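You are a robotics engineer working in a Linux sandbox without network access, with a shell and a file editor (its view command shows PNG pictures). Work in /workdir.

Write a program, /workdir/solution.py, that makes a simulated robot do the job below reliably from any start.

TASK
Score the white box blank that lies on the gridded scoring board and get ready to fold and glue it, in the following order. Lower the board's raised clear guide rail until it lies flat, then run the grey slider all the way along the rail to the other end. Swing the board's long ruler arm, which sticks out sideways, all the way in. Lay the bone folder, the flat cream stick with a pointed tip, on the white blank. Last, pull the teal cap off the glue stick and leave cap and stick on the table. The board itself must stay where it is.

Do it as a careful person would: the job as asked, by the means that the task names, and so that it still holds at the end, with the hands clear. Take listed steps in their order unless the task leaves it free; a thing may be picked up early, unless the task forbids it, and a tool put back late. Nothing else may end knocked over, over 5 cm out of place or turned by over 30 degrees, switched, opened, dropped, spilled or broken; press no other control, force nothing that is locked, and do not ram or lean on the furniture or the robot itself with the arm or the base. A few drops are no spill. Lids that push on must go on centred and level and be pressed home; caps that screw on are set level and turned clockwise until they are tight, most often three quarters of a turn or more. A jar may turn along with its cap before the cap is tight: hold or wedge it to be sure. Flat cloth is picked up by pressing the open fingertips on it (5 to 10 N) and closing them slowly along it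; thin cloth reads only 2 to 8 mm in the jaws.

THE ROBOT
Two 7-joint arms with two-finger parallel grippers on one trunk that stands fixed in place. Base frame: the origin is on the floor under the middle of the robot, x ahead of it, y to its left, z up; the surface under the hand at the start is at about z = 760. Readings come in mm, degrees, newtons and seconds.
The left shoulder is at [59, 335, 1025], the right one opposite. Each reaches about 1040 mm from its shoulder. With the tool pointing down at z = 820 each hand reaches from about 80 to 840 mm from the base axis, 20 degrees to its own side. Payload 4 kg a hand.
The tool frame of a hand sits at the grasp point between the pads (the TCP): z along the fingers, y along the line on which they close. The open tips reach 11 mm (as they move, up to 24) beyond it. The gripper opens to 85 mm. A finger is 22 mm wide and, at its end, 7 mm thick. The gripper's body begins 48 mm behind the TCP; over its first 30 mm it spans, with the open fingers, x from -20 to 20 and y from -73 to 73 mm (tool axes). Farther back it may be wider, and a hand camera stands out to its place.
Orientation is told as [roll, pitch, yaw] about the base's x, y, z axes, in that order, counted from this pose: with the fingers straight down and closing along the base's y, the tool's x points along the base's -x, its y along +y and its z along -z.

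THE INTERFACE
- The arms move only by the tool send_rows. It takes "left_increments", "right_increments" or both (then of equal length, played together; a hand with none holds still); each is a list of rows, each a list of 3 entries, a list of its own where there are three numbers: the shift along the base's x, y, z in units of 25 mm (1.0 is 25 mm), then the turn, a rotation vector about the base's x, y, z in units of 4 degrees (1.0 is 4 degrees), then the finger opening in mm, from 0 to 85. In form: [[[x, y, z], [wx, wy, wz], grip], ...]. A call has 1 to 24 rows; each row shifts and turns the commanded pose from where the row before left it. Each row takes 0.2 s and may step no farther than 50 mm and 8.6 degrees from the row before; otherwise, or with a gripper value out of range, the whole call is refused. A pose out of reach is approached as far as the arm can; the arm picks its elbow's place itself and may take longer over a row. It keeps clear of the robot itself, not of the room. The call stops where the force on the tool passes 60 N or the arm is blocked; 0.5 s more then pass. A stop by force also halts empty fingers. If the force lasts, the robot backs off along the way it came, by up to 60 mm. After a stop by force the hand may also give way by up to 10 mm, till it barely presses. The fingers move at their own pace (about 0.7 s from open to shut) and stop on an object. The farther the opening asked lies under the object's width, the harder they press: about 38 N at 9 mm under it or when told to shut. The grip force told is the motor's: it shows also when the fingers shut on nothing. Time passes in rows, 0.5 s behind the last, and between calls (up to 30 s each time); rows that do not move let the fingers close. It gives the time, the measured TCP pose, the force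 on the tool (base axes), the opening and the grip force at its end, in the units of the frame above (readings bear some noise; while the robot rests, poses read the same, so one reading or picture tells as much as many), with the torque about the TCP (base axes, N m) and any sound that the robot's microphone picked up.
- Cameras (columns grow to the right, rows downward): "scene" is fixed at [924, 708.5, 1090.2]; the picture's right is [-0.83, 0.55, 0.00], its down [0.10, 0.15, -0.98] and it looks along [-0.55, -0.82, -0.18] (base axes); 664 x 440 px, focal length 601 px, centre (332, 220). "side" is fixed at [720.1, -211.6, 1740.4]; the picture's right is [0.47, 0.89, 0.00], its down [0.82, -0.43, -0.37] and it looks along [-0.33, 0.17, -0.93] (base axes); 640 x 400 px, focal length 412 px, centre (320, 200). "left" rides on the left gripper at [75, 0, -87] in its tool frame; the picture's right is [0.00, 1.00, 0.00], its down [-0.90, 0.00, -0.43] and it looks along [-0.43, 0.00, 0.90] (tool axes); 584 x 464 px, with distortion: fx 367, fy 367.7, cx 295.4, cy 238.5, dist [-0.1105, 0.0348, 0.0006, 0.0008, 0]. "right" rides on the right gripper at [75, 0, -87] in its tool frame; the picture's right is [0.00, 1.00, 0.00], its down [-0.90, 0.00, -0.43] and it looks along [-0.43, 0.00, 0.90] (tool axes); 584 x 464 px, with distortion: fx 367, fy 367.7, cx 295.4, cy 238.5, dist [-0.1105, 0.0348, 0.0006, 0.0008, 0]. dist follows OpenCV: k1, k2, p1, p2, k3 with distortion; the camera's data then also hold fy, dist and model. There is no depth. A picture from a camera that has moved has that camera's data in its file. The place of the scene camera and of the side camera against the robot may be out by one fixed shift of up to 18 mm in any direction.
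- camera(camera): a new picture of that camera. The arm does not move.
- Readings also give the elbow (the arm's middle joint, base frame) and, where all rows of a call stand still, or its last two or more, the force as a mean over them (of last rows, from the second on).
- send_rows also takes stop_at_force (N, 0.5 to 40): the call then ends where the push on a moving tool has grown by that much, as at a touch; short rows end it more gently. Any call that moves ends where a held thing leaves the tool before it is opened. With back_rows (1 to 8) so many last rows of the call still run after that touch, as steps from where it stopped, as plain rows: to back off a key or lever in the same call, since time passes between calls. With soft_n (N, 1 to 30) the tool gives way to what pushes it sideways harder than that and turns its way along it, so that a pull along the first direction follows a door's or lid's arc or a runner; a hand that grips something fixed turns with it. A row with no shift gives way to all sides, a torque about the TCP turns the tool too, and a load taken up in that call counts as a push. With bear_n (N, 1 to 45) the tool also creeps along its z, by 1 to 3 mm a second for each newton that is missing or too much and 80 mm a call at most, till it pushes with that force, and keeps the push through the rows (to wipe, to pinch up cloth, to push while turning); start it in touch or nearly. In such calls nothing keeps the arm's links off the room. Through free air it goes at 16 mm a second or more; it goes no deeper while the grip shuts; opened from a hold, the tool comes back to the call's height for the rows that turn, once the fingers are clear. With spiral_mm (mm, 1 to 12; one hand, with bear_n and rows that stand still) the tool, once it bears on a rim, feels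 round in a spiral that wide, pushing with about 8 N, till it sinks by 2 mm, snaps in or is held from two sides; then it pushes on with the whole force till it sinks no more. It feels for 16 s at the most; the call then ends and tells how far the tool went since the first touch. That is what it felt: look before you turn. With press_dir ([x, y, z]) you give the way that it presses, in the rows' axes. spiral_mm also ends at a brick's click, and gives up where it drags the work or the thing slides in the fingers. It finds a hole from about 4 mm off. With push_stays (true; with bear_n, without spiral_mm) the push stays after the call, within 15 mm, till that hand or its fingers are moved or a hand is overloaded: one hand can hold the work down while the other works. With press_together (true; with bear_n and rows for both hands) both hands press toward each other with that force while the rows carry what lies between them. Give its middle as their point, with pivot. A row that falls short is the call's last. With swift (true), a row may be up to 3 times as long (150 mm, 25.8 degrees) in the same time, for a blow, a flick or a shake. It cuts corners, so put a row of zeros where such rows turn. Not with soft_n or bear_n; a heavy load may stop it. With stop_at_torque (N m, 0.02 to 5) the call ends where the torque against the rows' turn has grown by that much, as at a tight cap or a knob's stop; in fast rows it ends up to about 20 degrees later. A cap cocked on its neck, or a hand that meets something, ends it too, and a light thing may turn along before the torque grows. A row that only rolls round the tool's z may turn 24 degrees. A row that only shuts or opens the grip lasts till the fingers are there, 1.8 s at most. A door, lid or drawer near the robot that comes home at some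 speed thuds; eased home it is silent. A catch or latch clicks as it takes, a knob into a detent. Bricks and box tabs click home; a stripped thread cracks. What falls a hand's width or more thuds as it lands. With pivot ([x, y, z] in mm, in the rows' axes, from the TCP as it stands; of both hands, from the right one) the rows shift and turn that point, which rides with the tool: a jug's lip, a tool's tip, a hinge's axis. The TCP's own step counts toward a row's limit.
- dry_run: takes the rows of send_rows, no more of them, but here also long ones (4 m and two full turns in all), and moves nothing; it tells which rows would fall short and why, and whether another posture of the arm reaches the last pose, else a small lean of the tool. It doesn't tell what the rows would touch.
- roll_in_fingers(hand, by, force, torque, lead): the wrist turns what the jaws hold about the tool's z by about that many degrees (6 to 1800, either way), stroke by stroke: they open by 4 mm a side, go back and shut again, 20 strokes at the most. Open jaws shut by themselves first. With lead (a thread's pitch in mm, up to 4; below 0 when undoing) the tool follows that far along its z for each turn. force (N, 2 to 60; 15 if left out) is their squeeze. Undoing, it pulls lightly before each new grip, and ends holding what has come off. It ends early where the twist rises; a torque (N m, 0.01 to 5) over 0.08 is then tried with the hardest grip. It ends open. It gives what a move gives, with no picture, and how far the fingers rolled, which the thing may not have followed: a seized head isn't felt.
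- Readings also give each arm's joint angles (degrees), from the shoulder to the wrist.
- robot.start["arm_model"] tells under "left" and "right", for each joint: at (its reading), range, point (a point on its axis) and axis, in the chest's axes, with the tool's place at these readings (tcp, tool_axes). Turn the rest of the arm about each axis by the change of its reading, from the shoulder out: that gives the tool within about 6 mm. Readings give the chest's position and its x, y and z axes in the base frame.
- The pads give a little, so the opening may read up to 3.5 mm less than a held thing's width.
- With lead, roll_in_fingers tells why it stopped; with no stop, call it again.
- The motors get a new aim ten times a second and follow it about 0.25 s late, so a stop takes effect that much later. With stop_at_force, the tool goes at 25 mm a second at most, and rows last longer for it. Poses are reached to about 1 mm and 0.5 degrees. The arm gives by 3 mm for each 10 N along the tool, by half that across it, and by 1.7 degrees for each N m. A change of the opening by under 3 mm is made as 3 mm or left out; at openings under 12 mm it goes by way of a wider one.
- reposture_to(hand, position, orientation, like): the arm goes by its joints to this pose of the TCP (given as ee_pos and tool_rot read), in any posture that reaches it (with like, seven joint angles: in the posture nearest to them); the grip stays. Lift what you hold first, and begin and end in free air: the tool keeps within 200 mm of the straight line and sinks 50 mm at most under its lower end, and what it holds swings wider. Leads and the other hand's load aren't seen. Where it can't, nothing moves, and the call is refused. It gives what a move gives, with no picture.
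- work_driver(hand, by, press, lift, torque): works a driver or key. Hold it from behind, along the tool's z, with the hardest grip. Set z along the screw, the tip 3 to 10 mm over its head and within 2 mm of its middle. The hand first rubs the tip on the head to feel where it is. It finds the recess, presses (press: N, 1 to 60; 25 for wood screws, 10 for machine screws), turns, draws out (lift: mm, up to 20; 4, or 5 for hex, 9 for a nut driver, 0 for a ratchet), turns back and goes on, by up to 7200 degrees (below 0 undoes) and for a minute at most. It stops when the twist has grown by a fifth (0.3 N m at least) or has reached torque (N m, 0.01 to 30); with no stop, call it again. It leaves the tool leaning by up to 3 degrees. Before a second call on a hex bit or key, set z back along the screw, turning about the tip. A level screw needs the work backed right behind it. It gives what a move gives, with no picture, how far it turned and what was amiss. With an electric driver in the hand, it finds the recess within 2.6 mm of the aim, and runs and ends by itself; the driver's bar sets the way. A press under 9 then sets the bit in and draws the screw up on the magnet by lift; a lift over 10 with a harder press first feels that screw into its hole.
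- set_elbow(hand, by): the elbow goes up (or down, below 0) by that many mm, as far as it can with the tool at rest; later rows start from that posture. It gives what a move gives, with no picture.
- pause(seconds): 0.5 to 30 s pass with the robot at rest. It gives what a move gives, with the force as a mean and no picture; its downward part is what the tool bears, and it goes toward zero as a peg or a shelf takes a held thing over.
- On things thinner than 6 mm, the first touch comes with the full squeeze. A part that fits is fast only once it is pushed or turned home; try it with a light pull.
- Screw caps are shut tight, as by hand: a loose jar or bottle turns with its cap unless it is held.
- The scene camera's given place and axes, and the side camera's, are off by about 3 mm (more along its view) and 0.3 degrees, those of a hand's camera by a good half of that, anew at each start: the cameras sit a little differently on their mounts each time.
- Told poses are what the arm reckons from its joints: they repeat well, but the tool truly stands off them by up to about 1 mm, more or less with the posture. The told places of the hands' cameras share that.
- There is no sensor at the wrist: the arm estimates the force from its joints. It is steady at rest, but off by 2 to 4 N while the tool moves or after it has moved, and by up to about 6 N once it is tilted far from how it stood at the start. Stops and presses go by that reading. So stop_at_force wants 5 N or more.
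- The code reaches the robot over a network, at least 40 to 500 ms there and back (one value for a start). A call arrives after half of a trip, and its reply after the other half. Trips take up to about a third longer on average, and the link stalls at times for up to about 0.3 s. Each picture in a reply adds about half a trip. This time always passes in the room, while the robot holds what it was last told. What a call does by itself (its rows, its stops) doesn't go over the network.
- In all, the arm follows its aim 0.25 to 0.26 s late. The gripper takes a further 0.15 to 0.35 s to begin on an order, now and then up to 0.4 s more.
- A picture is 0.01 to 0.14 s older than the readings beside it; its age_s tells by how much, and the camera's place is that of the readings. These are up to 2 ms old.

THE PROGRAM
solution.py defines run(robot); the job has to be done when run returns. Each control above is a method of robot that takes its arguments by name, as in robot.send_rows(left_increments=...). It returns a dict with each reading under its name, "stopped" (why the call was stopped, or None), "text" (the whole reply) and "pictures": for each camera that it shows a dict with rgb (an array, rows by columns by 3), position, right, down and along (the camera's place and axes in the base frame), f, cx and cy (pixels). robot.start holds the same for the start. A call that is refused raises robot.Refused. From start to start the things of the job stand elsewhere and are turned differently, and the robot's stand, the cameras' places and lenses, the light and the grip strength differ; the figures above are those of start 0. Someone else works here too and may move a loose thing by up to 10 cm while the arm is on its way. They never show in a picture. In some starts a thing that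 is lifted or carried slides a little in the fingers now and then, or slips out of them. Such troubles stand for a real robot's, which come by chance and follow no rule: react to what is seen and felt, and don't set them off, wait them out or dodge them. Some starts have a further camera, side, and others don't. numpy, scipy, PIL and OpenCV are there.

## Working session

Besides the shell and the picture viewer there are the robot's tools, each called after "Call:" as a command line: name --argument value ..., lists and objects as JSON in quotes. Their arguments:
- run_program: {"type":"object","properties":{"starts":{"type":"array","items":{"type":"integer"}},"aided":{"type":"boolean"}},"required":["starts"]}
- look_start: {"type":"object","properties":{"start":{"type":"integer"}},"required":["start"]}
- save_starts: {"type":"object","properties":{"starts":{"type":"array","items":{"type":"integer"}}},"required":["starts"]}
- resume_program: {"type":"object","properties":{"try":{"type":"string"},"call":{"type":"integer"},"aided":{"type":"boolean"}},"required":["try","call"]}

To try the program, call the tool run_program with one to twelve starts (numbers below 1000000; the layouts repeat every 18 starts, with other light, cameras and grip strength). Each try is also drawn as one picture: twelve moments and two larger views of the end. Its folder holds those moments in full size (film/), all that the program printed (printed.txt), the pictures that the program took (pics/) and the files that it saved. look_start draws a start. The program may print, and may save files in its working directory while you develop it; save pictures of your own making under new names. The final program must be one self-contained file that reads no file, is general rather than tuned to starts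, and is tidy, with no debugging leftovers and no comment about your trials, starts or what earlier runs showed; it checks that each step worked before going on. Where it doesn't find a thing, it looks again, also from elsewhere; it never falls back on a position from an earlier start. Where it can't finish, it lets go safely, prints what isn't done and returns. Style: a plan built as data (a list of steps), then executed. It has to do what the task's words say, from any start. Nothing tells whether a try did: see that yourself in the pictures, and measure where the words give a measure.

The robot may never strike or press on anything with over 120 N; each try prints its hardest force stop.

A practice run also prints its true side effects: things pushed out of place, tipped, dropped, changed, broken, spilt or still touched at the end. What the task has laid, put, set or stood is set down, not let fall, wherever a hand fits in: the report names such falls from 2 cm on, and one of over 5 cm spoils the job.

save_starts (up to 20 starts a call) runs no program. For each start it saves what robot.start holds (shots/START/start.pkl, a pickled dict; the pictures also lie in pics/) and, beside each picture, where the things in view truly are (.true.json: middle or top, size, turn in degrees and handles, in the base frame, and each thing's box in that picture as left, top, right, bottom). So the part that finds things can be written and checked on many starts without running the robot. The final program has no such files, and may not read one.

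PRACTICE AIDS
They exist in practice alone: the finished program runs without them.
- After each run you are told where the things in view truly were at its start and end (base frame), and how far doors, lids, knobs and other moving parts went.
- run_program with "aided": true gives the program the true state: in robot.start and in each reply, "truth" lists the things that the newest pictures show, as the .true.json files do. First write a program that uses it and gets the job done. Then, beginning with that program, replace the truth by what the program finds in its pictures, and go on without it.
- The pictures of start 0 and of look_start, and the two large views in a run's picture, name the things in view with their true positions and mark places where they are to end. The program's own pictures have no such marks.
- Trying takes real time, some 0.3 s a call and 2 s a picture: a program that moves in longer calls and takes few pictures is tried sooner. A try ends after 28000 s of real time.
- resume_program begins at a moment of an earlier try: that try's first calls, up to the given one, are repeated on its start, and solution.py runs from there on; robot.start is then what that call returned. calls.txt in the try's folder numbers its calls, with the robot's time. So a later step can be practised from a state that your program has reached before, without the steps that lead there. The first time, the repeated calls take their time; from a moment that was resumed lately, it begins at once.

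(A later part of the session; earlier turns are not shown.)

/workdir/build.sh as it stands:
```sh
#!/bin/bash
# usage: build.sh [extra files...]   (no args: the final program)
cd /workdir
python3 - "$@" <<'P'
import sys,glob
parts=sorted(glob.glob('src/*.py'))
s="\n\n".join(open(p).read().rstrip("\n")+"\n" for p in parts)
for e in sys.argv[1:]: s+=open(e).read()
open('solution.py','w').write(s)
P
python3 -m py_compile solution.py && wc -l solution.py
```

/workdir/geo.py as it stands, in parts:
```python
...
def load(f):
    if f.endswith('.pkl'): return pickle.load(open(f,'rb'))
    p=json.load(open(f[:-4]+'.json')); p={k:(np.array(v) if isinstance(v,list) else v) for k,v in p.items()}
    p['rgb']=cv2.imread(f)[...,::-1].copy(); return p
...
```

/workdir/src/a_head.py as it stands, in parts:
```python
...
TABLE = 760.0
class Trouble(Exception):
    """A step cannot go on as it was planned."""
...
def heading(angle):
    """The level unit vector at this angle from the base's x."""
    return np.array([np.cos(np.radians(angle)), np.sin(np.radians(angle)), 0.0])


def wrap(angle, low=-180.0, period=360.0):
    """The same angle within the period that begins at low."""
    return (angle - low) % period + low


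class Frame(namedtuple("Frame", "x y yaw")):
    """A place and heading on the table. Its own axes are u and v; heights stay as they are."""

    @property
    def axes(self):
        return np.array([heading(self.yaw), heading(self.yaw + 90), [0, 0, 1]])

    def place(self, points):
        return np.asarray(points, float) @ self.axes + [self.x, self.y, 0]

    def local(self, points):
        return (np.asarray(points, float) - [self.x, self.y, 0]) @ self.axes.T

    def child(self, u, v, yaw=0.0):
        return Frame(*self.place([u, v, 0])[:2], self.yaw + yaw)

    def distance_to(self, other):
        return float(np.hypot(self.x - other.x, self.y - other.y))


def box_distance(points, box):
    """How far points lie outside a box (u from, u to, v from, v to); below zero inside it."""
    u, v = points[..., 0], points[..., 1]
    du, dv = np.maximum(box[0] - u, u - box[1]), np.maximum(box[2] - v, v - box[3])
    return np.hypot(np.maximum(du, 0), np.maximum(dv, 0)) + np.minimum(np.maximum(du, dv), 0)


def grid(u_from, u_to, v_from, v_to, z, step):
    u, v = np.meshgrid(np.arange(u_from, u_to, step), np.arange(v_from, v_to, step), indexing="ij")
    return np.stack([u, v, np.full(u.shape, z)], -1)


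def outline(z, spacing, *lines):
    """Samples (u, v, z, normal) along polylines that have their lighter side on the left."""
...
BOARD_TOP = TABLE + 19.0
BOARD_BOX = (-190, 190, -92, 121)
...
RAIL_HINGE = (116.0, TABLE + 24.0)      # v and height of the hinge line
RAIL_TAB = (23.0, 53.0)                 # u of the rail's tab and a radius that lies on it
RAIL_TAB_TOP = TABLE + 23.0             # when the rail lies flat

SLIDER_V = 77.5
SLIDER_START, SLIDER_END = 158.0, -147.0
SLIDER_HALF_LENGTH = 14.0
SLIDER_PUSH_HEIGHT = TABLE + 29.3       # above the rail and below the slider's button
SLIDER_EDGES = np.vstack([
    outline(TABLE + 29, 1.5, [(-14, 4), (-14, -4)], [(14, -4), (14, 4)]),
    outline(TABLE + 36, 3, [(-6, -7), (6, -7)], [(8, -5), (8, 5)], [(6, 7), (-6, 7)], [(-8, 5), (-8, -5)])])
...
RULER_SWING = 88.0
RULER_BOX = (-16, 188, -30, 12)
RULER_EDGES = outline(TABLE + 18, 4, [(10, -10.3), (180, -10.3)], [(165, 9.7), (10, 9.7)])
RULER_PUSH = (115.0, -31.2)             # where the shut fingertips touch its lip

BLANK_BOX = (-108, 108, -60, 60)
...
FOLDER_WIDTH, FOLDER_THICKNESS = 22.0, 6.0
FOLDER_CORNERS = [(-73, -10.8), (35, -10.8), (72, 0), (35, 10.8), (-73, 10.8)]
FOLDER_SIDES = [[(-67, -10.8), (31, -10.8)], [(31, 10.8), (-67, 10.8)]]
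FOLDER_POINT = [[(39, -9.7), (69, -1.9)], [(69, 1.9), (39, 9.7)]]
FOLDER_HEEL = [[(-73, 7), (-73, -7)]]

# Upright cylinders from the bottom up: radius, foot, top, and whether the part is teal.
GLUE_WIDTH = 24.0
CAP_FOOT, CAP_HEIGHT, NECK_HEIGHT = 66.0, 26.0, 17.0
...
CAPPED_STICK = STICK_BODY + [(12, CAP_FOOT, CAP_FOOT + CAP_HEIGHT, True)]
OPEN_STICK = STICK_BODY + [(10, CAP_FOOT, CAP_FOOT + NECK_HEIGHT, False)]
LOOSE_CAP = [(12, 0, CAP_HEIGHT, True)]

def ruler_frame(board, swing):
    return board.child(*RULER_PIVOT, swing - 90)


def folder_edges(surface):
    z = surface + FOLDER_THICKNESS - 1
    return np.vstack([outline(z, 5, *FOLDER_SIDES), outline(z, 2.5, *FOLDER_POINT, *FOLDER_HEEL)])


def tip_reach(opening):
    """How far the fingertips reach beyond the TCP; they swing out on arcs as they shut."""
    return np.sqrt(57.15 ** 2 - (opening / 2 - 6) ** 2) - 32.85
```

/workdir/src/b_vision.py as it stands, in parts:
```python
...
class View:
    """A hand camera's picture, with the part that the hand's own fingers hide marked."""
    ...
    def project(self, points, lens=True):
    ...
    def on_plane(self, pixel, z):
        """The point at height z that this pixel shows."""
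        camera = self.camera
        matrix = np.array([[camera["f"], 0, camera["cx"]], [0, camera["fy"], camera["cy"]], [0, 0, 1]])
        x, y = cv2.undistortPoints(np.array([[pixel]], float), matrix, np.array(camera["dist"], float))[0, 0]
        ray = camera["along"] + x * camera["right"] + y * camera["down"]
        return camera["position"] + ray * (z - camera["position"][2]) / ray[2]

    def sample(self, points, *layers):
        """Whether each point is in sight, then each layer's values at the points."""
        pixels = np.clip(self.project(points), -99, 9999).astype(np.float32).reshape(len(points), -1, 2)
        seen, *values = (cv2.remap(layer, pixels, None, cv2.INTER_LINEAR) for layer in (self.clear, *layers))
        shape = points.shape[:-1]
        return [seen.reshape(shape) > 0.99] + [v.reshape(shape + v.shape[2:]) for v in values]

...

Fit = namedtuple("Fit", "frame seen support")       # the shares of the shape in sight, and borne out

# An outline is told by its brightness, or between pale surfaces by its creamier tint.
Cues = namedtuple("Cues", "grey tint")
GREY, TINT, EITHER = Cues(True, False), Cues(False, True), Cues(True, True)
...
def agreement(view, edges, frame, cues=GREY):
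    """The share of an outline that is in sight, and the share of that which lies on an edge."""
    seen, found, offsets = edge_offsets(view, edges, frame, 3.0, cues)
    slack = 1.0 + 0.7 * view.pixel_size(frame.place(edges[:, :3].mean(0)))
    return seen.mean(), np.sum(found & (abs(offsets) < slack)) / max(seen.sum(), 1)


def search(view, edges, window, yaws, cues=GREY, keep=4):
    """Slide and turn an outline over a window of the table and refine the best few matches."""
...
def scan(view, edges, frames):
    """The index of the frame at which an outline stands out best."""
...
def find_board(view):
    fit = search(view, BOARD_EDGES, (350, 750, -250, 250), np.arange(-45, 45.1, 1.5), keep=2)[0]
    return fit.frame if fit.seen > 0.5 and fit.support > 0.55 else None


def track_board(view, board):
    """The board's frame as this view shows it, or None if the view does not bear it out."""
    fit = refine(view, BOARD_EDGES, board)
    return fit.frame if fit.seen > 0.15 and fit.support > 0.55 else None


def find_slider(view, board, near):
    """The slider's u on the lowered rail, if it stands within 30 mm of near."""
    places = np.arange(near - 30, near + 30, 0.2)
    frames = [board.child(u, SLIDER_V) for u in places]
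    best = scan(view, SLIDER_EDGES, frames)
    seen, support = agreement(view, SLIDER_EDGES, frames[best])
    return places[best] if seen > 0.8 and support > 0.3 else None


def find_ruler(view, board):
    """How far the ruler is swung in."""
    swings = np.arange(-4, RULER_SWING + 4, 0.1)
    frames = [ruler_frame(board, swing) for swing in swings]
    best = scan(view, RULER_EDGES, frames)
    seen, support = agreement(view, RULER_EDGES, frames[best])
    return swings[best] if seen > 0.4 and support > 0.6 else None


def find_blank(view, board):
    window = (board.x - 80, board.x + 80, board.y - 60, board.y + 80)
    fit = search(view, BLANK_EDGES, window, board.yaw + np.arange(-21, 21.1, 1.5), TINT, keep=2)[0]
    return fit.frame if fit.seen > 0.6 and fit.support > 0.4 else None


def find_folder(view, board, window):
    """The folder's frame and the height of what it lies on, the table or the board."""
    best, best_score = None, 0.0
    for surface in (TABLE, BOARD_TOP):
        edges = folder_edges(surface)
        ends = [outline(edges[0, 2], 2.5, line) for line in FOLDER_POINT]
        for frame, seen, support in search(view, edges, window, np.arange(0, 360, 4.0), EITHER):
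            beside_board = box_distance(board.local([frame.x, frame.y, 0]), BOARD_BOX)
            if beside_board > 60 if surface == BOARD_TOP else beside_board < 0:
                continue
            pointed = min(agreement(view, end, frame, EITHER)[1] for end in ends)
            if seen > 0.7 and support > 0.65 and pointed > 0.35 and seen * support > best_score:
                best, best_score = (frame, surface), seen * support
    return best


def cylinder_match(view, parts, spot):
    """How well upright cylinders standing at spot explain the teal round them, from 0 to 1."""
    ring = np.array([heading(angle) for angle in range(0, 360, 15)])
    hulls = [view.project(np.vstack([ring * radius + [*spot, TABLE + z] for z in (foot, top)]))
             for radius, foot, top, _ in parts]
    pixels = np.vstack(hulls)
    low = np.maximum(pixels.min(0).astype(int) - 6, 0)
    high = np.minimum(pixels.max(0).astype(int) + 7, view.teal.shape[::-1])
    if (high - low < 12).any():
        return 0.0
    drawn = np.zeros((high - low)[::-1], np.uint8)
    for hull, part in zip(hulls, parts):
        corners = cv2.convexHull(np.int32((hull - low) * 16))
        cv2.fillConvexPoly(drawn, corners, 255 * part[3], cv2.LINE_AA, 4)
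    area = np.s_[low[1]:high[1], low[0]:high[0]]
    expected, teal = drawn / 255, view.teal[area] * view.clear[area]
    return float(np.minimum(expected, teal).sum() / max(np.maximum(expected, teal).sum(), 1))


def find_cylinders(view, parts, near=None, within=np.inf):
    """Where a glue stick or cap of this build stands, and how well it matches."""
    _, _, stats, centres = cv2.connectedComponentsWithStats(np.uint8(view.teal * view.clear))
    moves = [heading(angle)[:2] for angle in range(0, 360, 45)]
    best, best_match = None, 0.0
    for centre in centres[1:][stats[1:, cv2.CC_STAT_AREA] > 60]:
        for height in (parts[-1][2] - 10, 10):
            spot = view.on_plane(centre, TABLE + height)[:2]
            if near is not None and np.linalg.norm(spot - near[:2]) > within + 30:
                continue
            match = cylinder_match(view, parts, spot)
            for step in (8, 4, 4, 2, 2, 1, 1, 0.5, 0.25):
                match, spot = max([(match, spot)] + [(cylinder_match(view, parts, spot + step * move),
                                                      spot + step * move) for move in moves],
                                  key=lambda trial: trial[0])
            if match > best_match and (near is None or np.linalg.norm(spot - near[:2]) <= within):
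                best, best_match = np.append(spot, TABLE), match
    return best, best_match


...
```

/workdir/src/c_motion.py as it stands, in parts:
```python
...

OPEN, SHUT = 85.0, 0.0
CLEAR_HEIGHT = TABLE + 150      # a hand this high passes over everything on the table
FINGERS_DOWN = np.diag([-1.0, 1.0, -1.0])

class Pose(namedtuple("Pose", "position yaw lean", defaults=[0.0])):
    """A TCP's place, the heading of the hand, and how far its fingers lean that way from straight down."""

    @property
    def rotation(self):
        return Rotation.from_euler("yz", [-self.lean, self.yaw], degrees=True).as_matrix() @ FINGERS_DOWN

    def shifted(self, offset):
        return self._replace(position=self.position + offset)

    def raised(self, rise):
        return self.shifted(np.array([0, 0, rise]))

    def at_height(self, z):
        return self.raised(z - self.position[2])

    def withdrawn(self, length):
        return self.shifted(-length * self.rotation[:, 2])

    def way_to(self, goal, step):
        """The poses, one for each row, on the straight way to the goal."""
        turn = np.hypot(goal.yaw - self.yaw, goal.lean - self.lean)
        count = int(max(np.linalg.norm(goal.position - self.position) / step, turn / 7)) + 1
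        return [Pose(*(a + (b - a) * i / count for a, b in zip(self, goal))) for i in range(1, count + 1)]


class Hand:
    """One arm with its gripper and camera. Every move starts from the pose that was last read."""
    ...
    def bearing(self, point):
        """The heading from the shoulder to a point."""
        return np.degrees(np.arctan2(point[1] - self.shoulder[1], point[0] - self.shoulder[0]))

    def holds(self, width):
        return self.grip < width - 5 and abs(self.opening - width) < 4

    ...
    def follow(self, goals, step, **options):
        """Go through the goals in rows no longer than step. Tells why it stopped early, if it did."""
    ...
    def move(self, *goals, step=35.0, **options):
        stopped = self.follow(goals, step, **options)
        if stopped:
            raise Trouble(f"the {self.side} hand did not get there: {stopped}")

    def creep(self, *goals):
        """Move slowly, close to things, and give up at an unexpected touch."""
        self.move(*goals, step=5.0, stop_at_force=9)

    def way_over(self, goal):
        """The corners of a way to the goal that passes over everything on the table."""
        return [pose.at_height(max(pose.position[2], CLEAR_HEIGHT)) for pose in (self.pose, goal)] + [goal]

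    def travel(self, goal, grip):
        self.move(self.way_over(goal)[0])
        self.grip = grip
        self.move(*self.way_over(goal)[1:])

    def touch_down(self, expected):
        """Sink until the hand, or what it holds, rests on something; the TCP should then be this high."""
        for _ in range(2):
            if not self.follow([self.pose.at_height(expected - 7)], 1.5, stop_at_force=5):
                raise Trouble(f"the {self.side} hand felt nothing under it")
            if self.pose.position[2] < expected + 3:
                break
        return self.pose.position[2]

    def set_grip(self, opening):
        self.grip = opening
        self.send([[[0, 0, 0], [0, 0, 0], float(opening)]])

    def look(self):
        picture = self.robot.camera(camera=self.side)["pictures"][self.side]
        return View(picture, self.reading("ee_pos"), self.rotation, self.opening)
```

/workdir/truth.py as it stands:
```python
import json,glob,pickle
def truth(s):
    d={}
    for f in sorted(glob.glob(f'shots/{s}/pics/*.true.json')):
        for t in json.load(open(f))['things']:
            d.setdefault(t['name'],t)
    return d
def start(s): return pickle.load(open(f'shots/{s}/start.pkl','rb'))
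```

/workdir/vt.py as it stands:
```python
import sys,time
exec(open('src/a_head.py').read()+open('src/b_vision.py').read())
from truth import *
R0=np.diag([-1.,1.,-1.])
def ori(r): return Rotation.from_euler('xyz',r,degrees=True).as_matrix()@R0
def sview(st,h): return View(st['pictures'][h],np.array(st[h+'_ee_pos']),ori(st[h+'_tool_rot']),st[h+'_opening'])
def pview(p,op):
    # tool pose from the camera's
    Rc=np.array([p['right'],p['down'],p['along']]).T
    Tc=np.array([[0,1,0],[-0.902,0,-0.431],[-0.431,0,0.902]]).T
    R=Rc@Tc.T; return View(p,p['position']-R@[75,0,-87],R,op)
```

```bash
cd /workdir && python3 - <<'E'
s=open('src/a_head.py').read()
s=s.replace("SLIDER_PUSH_HEIGHT = TABLE + 29.3       # above the rail and below the slider's button",
"SLIDER_TOP = TABLE + 30.8               # of its plate, which bears a button\nRAIL_TOP, RAIL_END_TOP = TABLE + 23.0, TABLE + 27.0")
s=s.replace("RAIL_TAB_TOP = TABLE + 23.0             # when the rail lies flat\n","RAIL_TOP, RAIL_END_TOP = TABLE + 23.0, TABLE + 27.0     # when it lies flat\n")
s=s.replace("which bears a button\nRAIL_TOP, RAIL_END_TOP = TABLE + 23.0, TABLE + 27.0","which bears a button")
s=s.replace("[(10, -10.3), (180, -10.3)], [(165, 9.7), (10, 9.7)]","[(10, -10.1), (180, -6.2)], [(165, 13.4), (10, 9.9)]")
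s=s.replace("RULER_PUSH = (115.0, -31.2)             # where the shut fingertips touch its lip","RULER_PUSH = (115.0, -31.2, TABLE + 8)  # where the shut fingertips touch its lip")
s=s.replace("RULER_BOX = (-16, 188, -30, 12)","RULER_BOX = (-16, 190, -25, 15)")
open('src/a_head.py','w').write(s)

s=open('src/b_vision.py').read()
old=s[s.index("def find_slider"):s.index("def find_ruler")]
s=s.replace(old,'''def find_slider(view, board):
    """The slider's u, if it is seen on the rail and the rail lies flat."""
    places = np.arange(SLIDER_END - 8, SLIDER_START + 8, 0.2)
    frames = [board.child(u, SLIDER_V) for u in places]
    best = scan(view, SLIDER_EDGES, frames)
    seen, support = agreement(view, SLIDER_EDGES, frames[best])
    return places[best] if seen > 0.8 and support > 0.5 else None


''')
old=s[s.index("def find_folder"):s.index("def cylinder_match")]
s=s.replace(old,'''def find_folder(view, board, centre, within):
    """The folder, on the table or on the board, if its middle lies this near to centre."""
    window = (centre[0] - within, centre[0] + within, centre[1] - within, centre[1] + within)
    best, best_score = None, 0.0
    for surface in (TABLE, BOARD_TOP):
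        if surface == BOARD_TOP and board_distance(board, centre) > 1.5 * within + 60:
            continue
        edges = folder_edges(surface)
        flanks = [outline(edges[0, 2], 2.5, line) for line in FOLDER_POINT]
        for frame, seen, support in search(view, edges, window, np.arange(0, 360, 4.0), EITHER):
            beside_board = board_distance(board, frame.origin)
            if beside_board > 60 if surface == BOARD_TOP else beside_board < 0:
                continue
            pointed = min(agreement(view, flank, frame, EITHER)[1] for flank in flanks)
            if seen > 0.7 and support > 0.76 and pointed > 0.4 and seen * support > best_score:
                best, best_score = Folder(frame, surface), seen * support
    return best


''')
s=s.replace('''# An outline is told by''','''Folder = namedtuple("Folder", "frame surface")      # surface: the height of what it lies on

# An outline is told by''').replace('borne out\n\nFolder','borne out\nFolder')
open('src/b_vision.py','w').write(s)

s=open('src/a_head.py').read()
s=s.replace('''    @property
    def axes(self):''','''    @property
    def origin(self):
        return np.array([self.x, self.y, 0.0])

    @property
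    def axes(self):''')
s=s.replace("@ self.axes + [self.x, self.y, 0]","@ self.axes + self.origin").replace("(np.asarray(points, float) - [self.x, self.y, 0])","(np.asarray(points, float) - self.origin)")
s=s.replace('''
    def distance_to(self, other):
        return float(np.hypot(self.x - other.x, self.y - other.y))
''','')
s=s.replace('''class Frame(''','''def apart(a, b):
    """The level distance between points."""
    return np.linalg.norm((np.asarray(a) - b)[..., :2], axis=-1)


class Frame(''')
s=s.replace('''def ruler_frame(''','''def board_distance(board, points):
    return box_distance(board.local(points), BOARD_BOX)


def ruler_frame(''')
s=s.replace("FOLDER_CORNERS = [(-73, -10.8), (35, -10.8), (72, 0), (35, 10.8), (-73, 10.8)]\n","")
s=s.replace("FOLDER_HEEL = [[(-73, 7), (-73, -7)]]\n","FOLDER_HEEL = [[(-73, 7), (-73, -7)]]\nFOLDER_RIM = outline(0, 8, *FOLDER_SIDES, *FOLDER_POINT, *FOLDER_HEEL)[:, :3]\n")
open('src/a_head.py','w').write(s)

s=open('src/c_motion.py').read()
old=s[s.index("    def way_over"):s.index("    def touch_down")]
s=s.replace(old,'''    def travel(self, goal, grip):
        """Go to the goal by a way that passes over everything on the table."""
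        if self.pose.position[2] < CLEAR_HEIGHT - 5:
            self.move(self.pose.at_height(CLEAR_HEIGHT))
        self.grip = grip
        self.move(goal.at_height(max(goal.position[2], CLEAR_HEIGHT)), goal)

    def go_to_rest(self):
        if apart(self.pose.position, self.rest.position) > 20:
            self.travel(self.rest, OPEN)

''')
s+='''
    def look_from(self, pose):
        """Take a picture from this pose, or from as near to it as the arm comes with ease."""
        while np.linalg.norm(pose.withdrawn(WRIST_LENGTH).position - self.shoulder) > EASY_REACH:
            pose = pose.shifted(-5 * heading(self.bearing(pose.position)))
        self.travel(pose, OPEN)
        return self.look()
'''
s=s.replace("FINGERS_DOWN =","WRIST_LENGTH = 310.0            # from the TCP back to the wrist\nEASY_REACH = 720.0              # from the shoulder to the wrist\nFINGERS_DOWN =")
open('src/c_motion.py','w').write(s)
E
cat > src/d_job.py <<'E'
# ---------------------------------------------------------------- looking for things

class Job:
    """The two hands, and the things as they were last seen."""

    def __init__(self, robot):
        self.left, self.right = Hand(robot, "left"), Hand(robot, "right")
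        self.board = self.slider = self.swing = self.folder = self.stick = None
        # How far the finger aims past a stop. The board slides too easily for a stop to be
        # felt, so a push first ends short and is then lengthened by the gap that is seen.
        self.slider_overrun = self.ruler_overrun = -1.0

    def only(self, hand):
        """Send the other hand out of the way, and give this one."""
        (self.right if hand is self.left else self.left).go_to_rest()
        return hand


def above(point, height, yaw):
    """The pose, with the TCP this high, from which the camera shows the point clear of the fingers."""
    ahead = 0.25 * (height - TABLE) - 53
    return Pose(point - ahead * heading(yaw), yaw).at_height(height)


def viewpoints(point, height, yaw):
    """The best pose to look at a point from, then others in case that one shows too little."""
    return [above(point + aside * heading(yaw + 90), height + rise, yaw + turn)
            for aside, rise, turn in ((0, 0, 0), (50, -25, 15), (-50, -25, -15), (0, 70, 0))]


def survey(yaw, *places):
    return [above(np.array([x, y, 0.0]), TABLE + 270, yaw) for x, y in places]


def look_for(what, hand, poses, finder):
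    """Look from one pose after another until the finder makes the thing out."""
    for pose in poses:
        found = finder(hand.look_from(pose))
        if found is not None:
            return found
    raise Trouble(f"{what} is not to be seen")


def look_on_board(job, what, hand, place, finder):
    """Look for a thing near a place (u, v) of the board, and fit the board anew in the same picture."""
    def with_board(view):
        board = track_board(view, job.board) or find_board(view)
        if board is None:
            return None
        job.board = board
        return finder(view, board)

    poses = viewpoints(job.board.place([*place, 0]), TABLE + 195, job.board.yaw + hand.rest.yaw)
    return look_for(what, job.only(hand), poses, with_board)


def locate_board(job):
    poses = survey(90, (520, -10), (520, 90), (480, -110), (600, 40), (400, 0))
    job.board = look_for("the board", job.only(job.left), poses, find_board)


def locate_slider(job, near):
    job.slider = look_on_board(job, "the slider", job.left, (0.6 * near, 40), find_slider)


def locate_ruler(job):
    job.swing = look_on_board(job, "the ruler", job.right, (-70, -130), find_ruler)


def locate_blank(job):
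    return look_on_board(job, "the blank", job.right, (0, 10), find_blank)


def locate_folder(job):
    """Look where the folder should be, then all over the right hand's part of the table."""
    def in_view(view):
        return find_folder(view, job.board, view.middle(), 0.7 * (view.camera["position"][2] - TABLE))

    hand = job.only(job.right)
    poses = survey(-90, (500, -350), (500, -480), (500, -220), (520, -20), (640, -350), (380, -350), (500, -600))
    if job.folder:
        poses = viewpoints(job.folder.frame.origin, TABLE + 170, -90)[:2] + poses
    job.folder = look_for("the bone folder", hand, poses, in_view)


def locate_stick(job):
    """Find the glue stick, with its cap on or off; gives the picture that shows it."""
    def in_view(view):
        job.stick = find_stick(view) or job.stick
        return view if find_stick(view) else None

    poses = survey(150, (480, 300), (600, 300), (480, 430), (480, 160), (380, 300))
    if job.stick:
        poses = viewpoints(job.stick.foot, TABLE + 230, 180)[:2] + poses
    return look_for("the glue stick", job.only(job.left), poses, in_view)


# ---------------------------------------------------------------- the rail, the slider and the ruler

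def lower_rail(job):
    """Push the rail's tab over from behind with the shut fingertips, and follow it down."""
    def on_tab(angle):
        (u, radius), (hinge_v, hinge_z) = RAIL_TAB, RAIL_HINGE
        cos, sin, _ = heading(angle)
        tips = job.board.place([u, hinge_v - radius * cos + 3 * sin + 7, hinge_z + radius * sin + 3 * cos])
        return Pose(tips, job.board.yaw).raised(tip_reach(SHUT))

    hand = job.only(job.left)
    hand.travel(on_tab(105).raised(25), SHUT)
    hand.creep(*[on_tab(angle) for angle in range(105, 5, -4)])
    flat = RAIL_TOP + tip_reach(SHUT)
    if hand.touch_down(flat) > flat + 3:
        raise Trouble("the rail does not go down")


def rail_is_flat(job):
    locate_slider(job, SLIDER_START)
    return True


def run_slider(job):
    """Push the slider's plate, below its button, with the lower corner of the leaning fingertips."""
    def pushing(u):
        floor = RAIL_END_TOP if u > SLIDER_START - 8 else RAIL_TOP
        corner = Pose(job.board.place([u + SLIDER_HALF_LENGTH, SLIDER_V, (floor + SLIDER_TOP) / 2]), job.board.yaw, 20)
        return corner.shifted(-corner.rotation @ [FINGER_WIDTH / 2, 0, tip_reach(SHUT)])

    hand = job.only(job.left)
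    start, end = job.slider + 6, SLIDER_END - job.slider_overrun
    hand.travel(pushing(start).raised(20), SHUT)
    hand.creep(pushing(start).raised(2))
    hand.creep(pushing(start))
    hand.creep(*[pushing(u) for u in np.arange(start, end + 6, -4.9)], pushing(end + 5))
    hand.creep(pushing(end), step=1.5)
    hand.move(pushing(end + 8).raised(3), pushing(end + 8).raised(25))


def slider_is_at_end(job):
    locate_slider(job, SLIDER_END)
    gap = job.slider - SLIDER_END
    job.slider_overrun = lengthened(job.slider_overrun, gap)
    return gap < 1.0


def swing_ruler(job):
    """Push the ruler's lip round its pivot with the shut fingertips."""
    def pushing(swing, ahead):
        frame = ruler_frame(job.board, swing)
        return Pose(frame.place(np.add(RULER_PUSH, [0, ahead, tip_reach(SHUT)])), frame.yaw)

    hand = job.only(job.right)
    start = min(job.swing, RULER_SWING - 3)
    hand.travel(pushing(start, -10).raised(25), SHUT)
    hand.creep(pushing(start, -10))
    hand.creep(*[pushing(swing, job.ruler_overrun) for swing in np.arange(start, RULER_SWING - 2.9, 2.0)])
    hand.creep(pushing(RULER_SWING, job.ruler_overrun), step=1.5)
    hand.move(pushing(RULER_SWING, -10), pushing(RULER_SWING, -10).raised(25))


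def ruler_is_in(job):
    locate_ruler(job)
    gap = np.radians(RULER_SWING - job.swing) * RULER_PUSH[0]
    job.ruler_overrun = lengthened(job.ruler_overrun, gap)
    return gap < 1.0


def lengthened(overrun, gap):
    """The overrun for the next push. A wide gap means that the finger slipped off, not that it fell short."""
    return min(overrun + gap + 0.7, 6.0) if gap < 10 else overrun


# ---------------------------------------------------------------- the bone folder

def fixture_distance(job, points):
    """How far the nearest of these points on the table lies from the board and its ruler."""
    ruler = box_distance(ruler_frame(job.board, job.swing).local(points), RULER_BOX)
    return min(board_distance(job.board, points).min(), ruler.min())


def sweep_distance(job, frame):
    """How far a folder at this frame lies outside the circle that the ruler's end runs on."""
    return apart(frame.place(FOLDER_RIM), ruler_frame(job.board, 0).origin).min() - RULER_BOX[1]


def folder_grasp(job):
    """A pose and opening that straddle the folder near its middle, where the fingers have room."""
    frame, surface = job.folder

    def room(u):
        fingers = frame.place([[u + du, v, 0] for du in (-12, 0, 12) for v in (-30, 30)])
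        return min(fixture_distance(job, fingers), 0) if surface == TABLE else 0

    u = max((-6, -16, 4, -26, 14, -36, 24), key=room)
    yaw = wrap(frame.yaw, job.right.bearing(frame.origin) - 200, 180)
    pose = Pose(frame.place([u, 0, surface + tip_reach(FOLDER_WIDTH) + 1.5]), yaw)
    return pose, max(40 + 2 * room(u), 30)


def approach_folder(job):
    """Come down over the folder in stages, looking each time, since it may be moved meanwhile."""
    hand = job.only(job.right)
    for _ in range(4):
        for rise, within in ((110, 110), (35, 20)):
            grasp, opening = folder_grasp(job)
            if rise > 100:
                hand.travel(grasp.raised(rise), OPEN)
            else:
                hand.move(grasp.raised(rise))
            before, found = job.folder.frame, find_folder(hand.look(), job.board, job.folder.frame.origin, within)
            if found is None:
                locate_folder(job)
                break
            job.folder = found
            if apart(found.frame.origin, before.origin) > 15 or abs(wrap(found.frame.yaw - before.yaw)) > 15:
                break
        else:
            return
    raise Trouble("the bone folder does not lie still")


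def take_folder(job):
    """Grip the folder and lift it just clear of the board; gives the frame that it was taken from."""
    hand = job.right
    approach_folder(job)
    grasp, opening = folder_grasp(job)
    hand.grip = opening
    hand.move(grasp.raised(30), grasp.raised(30), grasp.raised(30))
    hand.creep(grasp.raised(6))
    hand.touch_down(grasp.position[2] - 2.5)
    hand.move(hand.pose.raised(2))
    hand.set_grip(SHUT)
    if not hand.holds(FOLDER_WIDTH):
        raise Trouble("the fingers missed the bone folder")
    return hand.pose


def move_folder(job, goal, surface):
    """Carry the folder low over the table to a goal, which may be a function of where it is taken from."""
    hand = job.right
    taken = take_folder(job)
    frame = job.folder.frame
    hang = taken.position[2] - job.folder.surface
    if job.folder.surface == TABLE and fixture_distance(job, frame.place(FOLDER_RIM)) < 5:
        ways = [15 * heading(angle) for angle in range(0, 360, 30)]
        hand.creep(taken.shifted(max(ways, key=lambda way: fixture_distance(job, frame.place(FOLDER_RIM) + way))).raised(1))
    goal = goal(frame)
    yaw = taken.yaw + goal.yaw - frame.yaw
    laid = Pose(goal.place(frame.local(taken.position)), yaw).at_height(surface + hang)
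    carry = RAIL_TOP + 8 + hang
    hand.move(hand.pose.at_height(carry), step=12)
    hand.move(laid.at_height(carry), step=25)
    if not hand.holds(FOLDER_WIDTH):
        raise Trouble("the bone folder slipped out of the fingers")
    hand.creep(laid.raised(8))
    hand.touch_down(laid.position[2])
    hand.set_grip(FOLDER_WIDTH + 12)
    hand.move(hand.pose.raised(25), step=12)
    job.folder = Folder(goal, surface)


def clear_rulers_way(job):
    """If the folder lies where the ruler will pass, put it down on bare table outside of its way."""
    locate_ruler(job)
    locate_folder(job)
    if sweep_distance(job, job.folder.frame) > 12:
        return
    hand = job.right
    room = Room(hand.look_from(above(job.board.place([-60, -400, 0]), TABLE + 270, -90)), job.folder.frame.place(FOLDER_RIM))

    def parking(frame):
        spots = [Frame(x, y, frame.yaw) for x, y, _ in job.board.place(grid(-110, 60, -520, -300, 0, 10)).reshape(-1, 3)]
        spots = [spot for spot in spots if sweep_distance(job, spot) > 30]
        return max(spots, key=lambda spot: min(room.round(spot.place(FOLDER_RIM)), 25) - 0.02 * apart(spot.origin, frame.origin))

    move_folder(job, parking, TABLE)
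    locate_folder(job)


def rulers_way_is_clear(job):
    return sweep_distance(job, job.folder.frame) > 12


def lay_folder(job):
    """Lay the folder along the middle of the blank, beside the rail."""
    blank = locate_blank(job)
    middle = blank.place([0, -8, 0])

    def on_blank(frame):
        hand_yaw = job.right.pose.yaw
        turn = wrap(blank.yaw - hand_yaw, -90, 180)
        return Frame(*middle[:2], frame.yaw + turn)

    move_folder(job, on_blank, BOARD_TOP + 1)


def folder_is_on_blank(job):
    blank = locate_blank(job)
    locate_folder(job)
    return box_distance(blank.local(job.folder.frame.place(FOLDER_RIM)), BLANK_BOX).max() < 0


# ---------------------------------------------------------------- the glue stick

def holding_pose(foot, yaw):
    """The right hand's pose round the stick's body: leaning, so that the cap stays free from above."""
    return Pose(foot + [0, 0, 43], yaw, 55).withdrawn(10)


def plan_uncapping(job, room):
    """The heading from which to hold the stick, and a bare spot beyond it for the cap."""
    foot, choices = job.stick.foot, []
    for turn in range(0, -75, -5):
        yaw = job.right.bearing(foot) + turn
        camera = holding_pose(foot, yaw).position - 130 * heading(yaw)
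        for ahead, aside, _ in grid(70, 111, -80, 81, 0, 10).reshape(-1, 3):
            spot = foot + ahead * heading(yaw) + aside * heading(yaw + 90)
            merit = (10 * min(board_distance(job.board, camera), 55) + min(room.round(spot), 35)
                     - 0.1 * abs(turn + 20) - 0.05 * apart(spot, foot))
            choices.append((merit, yaw, spot))
    return max(choices, key=lambda choice: choice[0])[1:]


def pull_cap(job):
    """Hold the stick with the right hand, pull the cap straight up with the left and set it down."""
    holder, puller = job.right, job.left
    room = Room(locate_stick(job))
    if not job.stick.capped:
        return
    yaw, spot = plan_uncapping(job, room)

    def confirm():
        found = find_stick(puller.look())
        if found is None or apart(found.foot, job.stick.foot) > 8:
            job.stick = found or job.stick
            raise Trouble("the glue stick has been moved")
        job.stick = found

    puller.travel(Pose(job.stick.foot, yaw + 180).at_height(TABLE + 185), OPEN)
    holder.travel(holding_pose(job.stick.foot, yaw).withdrawn(70), 60)
    confirm()
    holder.creep(holding_pose(job.stick.foot, yaw))
    confirm()
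    holder.set_grip(GLUE_WIDTH - 12)
    if not holder.holds(GLUE_WIDTH):
        raise Trouble("the fingers missed the glue stick")
    aside = heading(yaw + 90)
    foot = job.stick.foot + aside * ((holder.pose.position - job.stick.foot) @ aside)
    on_cap = Pose(foot, yaw + 180).raised(CAP_FOOT + 3 + tip_reach(GLUE_WIDTH))
    puller.grip = 50
    puller.move(on_cap.raised(35), step=15)
    puller.creep(on_cap)
    puller.set_grip(GLUE_WIDTH - 9)
    if not puller.holds(GLUE_WIDTH):
        raise Trouble("the fingers missed the cap")
    pulled = on_cap.raised(NECK_HEIGHT + 8)
    puller.move(on_cap.raised(12), pulled, step=3)
    laid = Pose(spot, yaw + 180).at_height(on_cap.position[2] - CAP_FOOT)
    puller.move(laid.at_height(pulled.position[2]), laid.raised(12), step=15)
    if not puller.holds(GLUE_WIDTH):
        raise Trouble("the cap slipped out of the fingers")
    puller.touch_down(laid.position[2])
    puller.set_grip(45)
    puller.move(puller.pose.at_height(TABLE + 185), step=20)
    holder.set_grip(60)
    holder.move(holder.pose.withdrawn(70), step=12)


def cap_is_off(job):
    view = locate_stick(job)
    cap, match = find_cylinders(view, LOOSE_CAP, job.stick.foot)
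    return not job.stick.capped and match > 0.5


# ---------------------------------------------------------------- the plan

def withdraw(job):
    job.right.go_to_rest()
    job.left.go_to_rest()


def hands_are_clear(job):
    return all(hand.pose.position[2] > CLEAR_HEIGHT for hand in (job.left, job.right))


def let_go(job):
    """Set down what a hand holds, open it a little, and draw it back along its fingers."""
    for hand in (job.left, job.right):
        if hand.opening > hand.grip + 5:
            if hand.pose.lean < 10:
                hand.follow([hand.pose.at_height(TABLE)], 2.0, stop_at_force=5)
            hand.set_grip(min(hand.opening + 16, OPEN))
        if hand.pose.position[2] < CLEAR_HEIGHT - 5:
            hand.follow([hand.pose.withdrawn(70 if hand.pose.lean > 30 else CLEAR_HEIGHT - hand.pose.position[2])], 12)


Step = namedtuple("Step", "name action check tries")

PLAN = [
    Step("find the scoring board", locate_board, lambda job: job.board is not None, 2),
    Step("lower the guide rail", lower_rail, rail_is_flat, 3),
    Step("run the slider to the other end", run_slider, slider_is_at_end, 5),
    Step("clear the ruler's way", clear_rulers_way, rulers_way_is_clear, 5),
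    Step("swing the ruler in", swing_ruler, ruler_is_in, 5),
    Step("lay the bone folder on the blank", lay_folder, folder_is_on_blank, 6),
    Step("pull the cap off the glue stick", pull_cap, cap_is_off, 6),
    Step("take the hands away", withdraw, hands_are_clear, 2),
]


def carry_out(step, job, troubles):
    for _ in range(step.tries):
        try:
            step.action(job)
            if step.check(job):
                return True
        except troubles as trouble:
            print(f"{step.name}: {trouble}")
            let_go(job)
    return False


def run(robot):
    job = Job(robot)
    for index, step in enumerate(PLAN):
        if not carry_out(step, job, (Trouble, robot.Refused)):
            let_go(job)
            print("Not done: " + "; ".join(rest.name for rest in PLAN[index:]))
            return
        print(f"Done: {step.name}")
E
python3 - <<'E'
s=open('/workdir/src/b_vision.py').read()
old=s[s.index("def find_cylinders"):]
s=s.replace(old,'''def find_cylinders(view, parts, away_from=None):
    """Where a glue stick or cap of this build stands, and how well it matches."""
    _, _, stats, centres = cv2.connectedComponentsWithStats(np.uint8(view.teal * view.clear))
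    moves = [heading(angle) for angle in range(0, 360, 45)]
    best, best_match = None, 0.0
    for centre in centres[1:][stats[1:, cv2.CC_STAT_AREA] > 60]:
        for height in (parts[-1][2] - 10, 10):
            foot = view.on_plane(centre, TABLE + height) - [0, 0, height]
            match = cylinder_match(view, parts, foot)
            for step in (8, 4, 4, 2, 2, 1, 1, 0.5, 0.25):
                trials = [(cylinder_match(view, parts, foot + step * move), foot + step * move) for move in moves]
                match, foot = max([(match, foot)] + trials, key=lambda trial: trial[0])
            if match > best_match and (away_from is None or apart(foot, away_from) > GLUE_WIDTH - 4):
                best, best_match = foot, match
    return best, best_match


def find_stick(view):
    (capped, capped_match), (bare, bare_match) = (find_cylinders(view, parts) for parts in (CAPPED_STICK, OPEN_STICK))
    if max(capped_match, bare_match) < 0.5:
        return None
    return Stick(capped, True) if capped_match > bare_match else Stick(bare, False)


class Room:
    """A map, from one picture, of how much bare table lies round each point."""
    STEP = 2.0

    def __init__(self, view, free=None):
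        self.corner = view.middle() - [320, 320, 0]
        points = self.corner + grid(0, 640, 0, 640, 0, self.STEP)
        seen, rgb = view.sample(points, cv2.GaussianBlur(view.rgb, (0, 0), 1.5))
        grey = rgb.mean(2)
        brown = seen & (rgb[..., 0] > 1.15 * rgb[..., 2]) & (rgb[..., 0] > rgb[..., 1])
        bare = np.uint8(brown & (grey < 1.9 * np.percentile(grey[brown] if brown.any() else grey, 40) + 8))
        if free is not None:
            hull = cv2.convexHull(np.int32(self.cells(free)[:, ::-1]))
            bare |= cv2.dilate(cv2.fillConvexPoly(np.zeros_like(bare), hull, 1), np.ones((9, 9)))
        self.distance = cv2.distanceTransform(np.pad(bare[1:-1, 1:-1], 1), cv2.DIST_L2, 5) * self.STEP

    def cells(self, points):
        return np.clip((np.atleast_2d(points) - self.corner)[:, :2] / self.STEP, 0, 640 / self.STEP - 1).astype(int)

    def round(self, points):
        return self.distance[tuple(self.cells(points).T)].min()
''')
s=s.replace("def cylinder_match(view, parts, spot):","def cylinder_match(view, parts, spot):").replace("ring * radius + [*spot, TABLE + z]","ring * radius + spot + [0, 0, z]")
s=s.replace('''    def sample(self''','''    def middle(self):
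        """The point on the table in the middle of the picture's clear part."""
        return self.on_plane((self.camera["cx"], 0.7 * self.camera["cy"]), TABLE)

    def sample(self''')
s=s.replace('''it lies on

# An outline''','''it lies on
Stick = namedtuple("Stick", "foot capped")

# An outline''')
open('/workdir/src/b_vision.py','w').write(s)
s=open('/workdir/src/c_motion.py').read()
s=s.replace('''    def creep(self, *goals):''','''    def creep(self, *goals, step=5.0):''').replace("self.move(*goals, step=5.0, stop_at_force=9)","self.move(*goals, step=step, stop_at_force=9)")
s=s.replace("OPEN, SHUT = 85.0, 0.0\n","OPEN, SHUT = 85.0, 0.0\nFINGER_WIDTH = 22.0\n")
open('/workdir/src/c_motion.py','w').write(s)
E
cat >> dev/trace.py <<'E'
def _wrapf(name):
    f = globals()[name]
    def g(*a, **k):
        import time; t = time.process_time(); r = f(*a, **k)
        def sh(x):
            if isinstance(x, Frame): return 'F(%.1f,%.1f,%.1f)' % x
            if isinstance(x, tuple): return '(' + ','.join(sh(y) for y in x) + ')'
            if isinstance(x, np.ndarray): return str(np.round(x, 1).tolist())
            if isinstance(x, float): return '%.2f' % x
            return str(x)
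        print(f'     {name} -> {sh(r)} ({time.process_time()-t:.1f}s)'); return r
    globals()[name] = g
for _n in 'find_board track_board find_slider find_ruler find_blank find_folder find_cylinders plan_uncapping'.split(): _wrapf(_n)
E
./build.sh dev/trace.py
cat > t6.py <<'E'
from vt import *
import pickle
P=lambda f: pickle.load(open('runs/'+f+'.pkl','rb'))
for i in (1,2,7):
    a,T=P('008_start0/view%02d'%i); v=View(*a); b=find_board(v) or track_board(v,Frame(550,0,0)); print(i,b,find_slider(v,b),find_ruler(v,b),find_blank(v,b))
    t=time.time(); print(find_folder(v,b,v.middle(),200),time.time()-t)
for f,op in (('h3',50),('h7',45),('h9',45)):
    v=pview(P('005_start0/'+f),op); print(f,[find_cylinders(v,p) for p in (CAPPED_STICK,OPEN_STICK,LOOSE_CAP)])
r=Room(v); cv2.imwrite('v/m.png',np.hstack([cv2.resize(np.uint8(np.dstack([np.clip(r.distance*6,0,255)]*3)),(464,464)),np.uint8(v.rgb[...,::-1])]))
E
python3 t6.py
```

```text
1039 solution.py
1 Frame(x=np.float64(549.548488332302), y=np.float64(-0.25740950659178713), yaw=np.float64(-0.14321551610077488)) None None Frame(x=np.float64(558.041983559275), y=np.float64(19.25243182732228), yaw=np.float64(1.2299076496644605))
None 1.3242244720458984
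2 Frame(x=np.float64(549.8545324692783), y=np.float64(0.04049370881663273), yaw=np.float64(-0.11361402279578563)) 155.39999999998236 None Frame(x=np.float64(558.5411642815794), y=np.float64(19.879657900559625), yaw=np.float64(1.2024006153965445))
None 1.532850742340088
7 Frame(x=np.float64(551.2512856114165), y=np.float64(0.8558890003161382), yaw=np.float64(-0.09026681988353233)) None 84.40000000000008 None
Folder(frame=Frame(x=np.float64(592.0372205225234), y=np.float64(-176.96278434330497), yaw=np.float64(274.3442198286081)), surface=760.0) 1.5932188034057617
h3 [(array([484.6838916, 279.4828869, 760.       ]), 0.8905172687255907), (array([467.66314502, 266.11070942, 760.        ]), 0.28973217478754093), (array([448.38973487, 261.15825185, 760.        ]), 0.6744931863370038)]
h7 [(array([562.28310395, 333.81253307, 760.        ]), 0.46660119328922495), (array([484.90060229, 280.10573463, 760.        ]), 0.43436363901826514), (array([543.03412859, 319.99412024, 760.        ]), 0.9376601628148131)]
h9 [(array([562.18653738, 334.26297003, 760.        ]), 0.4644521500982839), (array([485.66819468, 279.70629585, 760.        ]), 0.4231870553177446), (array([543.01774781, 320.10685649, 760.        ]), 0.9364765509375753)]
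```

View /workdir/v/m.png

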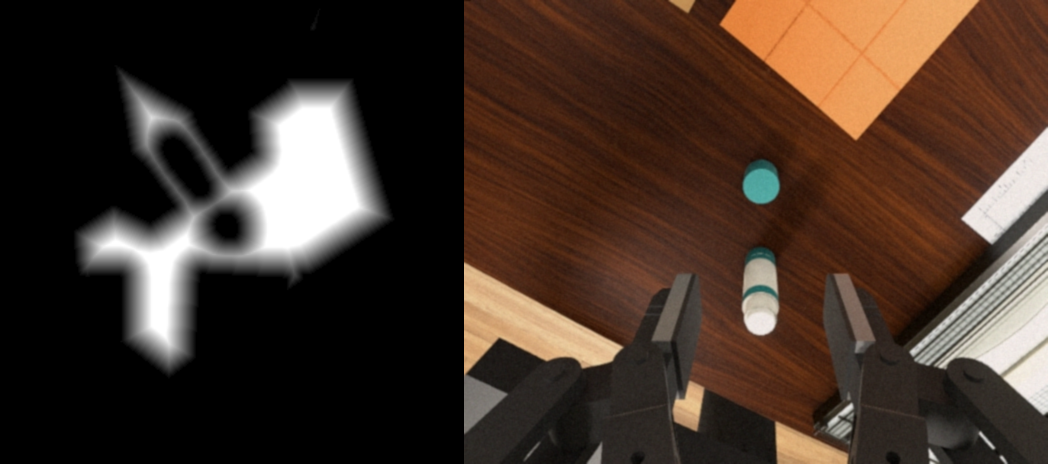

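```bash
cd /workdir && cat > t7.py <<'E'
from vt import *
import pickle
P=lambda f: pickle.load(open('runs/'+f+'.pkl','rb'))
ims=[]
for f,op,parts,foot in (('h9',45,OPEN_STICK,[485.2,279.9,760]),('h8',60,OPEN_STICK,[485,280,760]),('h0',60,CAPPED_STICK,[485,280,760]),('h3',50,CAPPED_STICK,[484.7,279.5,760])):
    v=pview(P('005_start0/'+f),op); foot=np.array(foot,float)
    ring=np.array([heading(a) for a in range(0,360,10)])
    px=v.project(np.vstack([ring*12+foot,ring*12+foot+[0,0,92]])); c=(px.min(0)+px.max(0))/2; h=(px.max(0)-px.min(0)).max()/2+10
    k=330/h; M=np.array([[k,0,170-k*c[0]],[0,k,330-k*c[1]]])
    im=cv2.warpAffine(np.uint8(v.rgb[...,::-1]),M,(340,660),flags=cv2.INTER_CUBIC)
    t=cv2.warpAffine(np.uint8(v.teal*255),M,(340,660),flags=cv2.INTER_NEAREST)
    cv2.drawContours(im,cv2.findContours(t,cv2.RETR_LIST,cv2.CHAIN_APPROX_NONE)[0],-1,(0,255,255),1)
    for r,a,b,_ in parts:
        for z in (a,b): cv2.polylines(im,[np.int32(v.project(ring*r+foot+[0,0,z])@M[:,:2].T+M[:,2])],True,(0,0,255),1)
    ims.append(im)
cv2.imwrite('v/m.png',np.hstack(ims))
E
python3 t7.py
```

```text
(no output)
```

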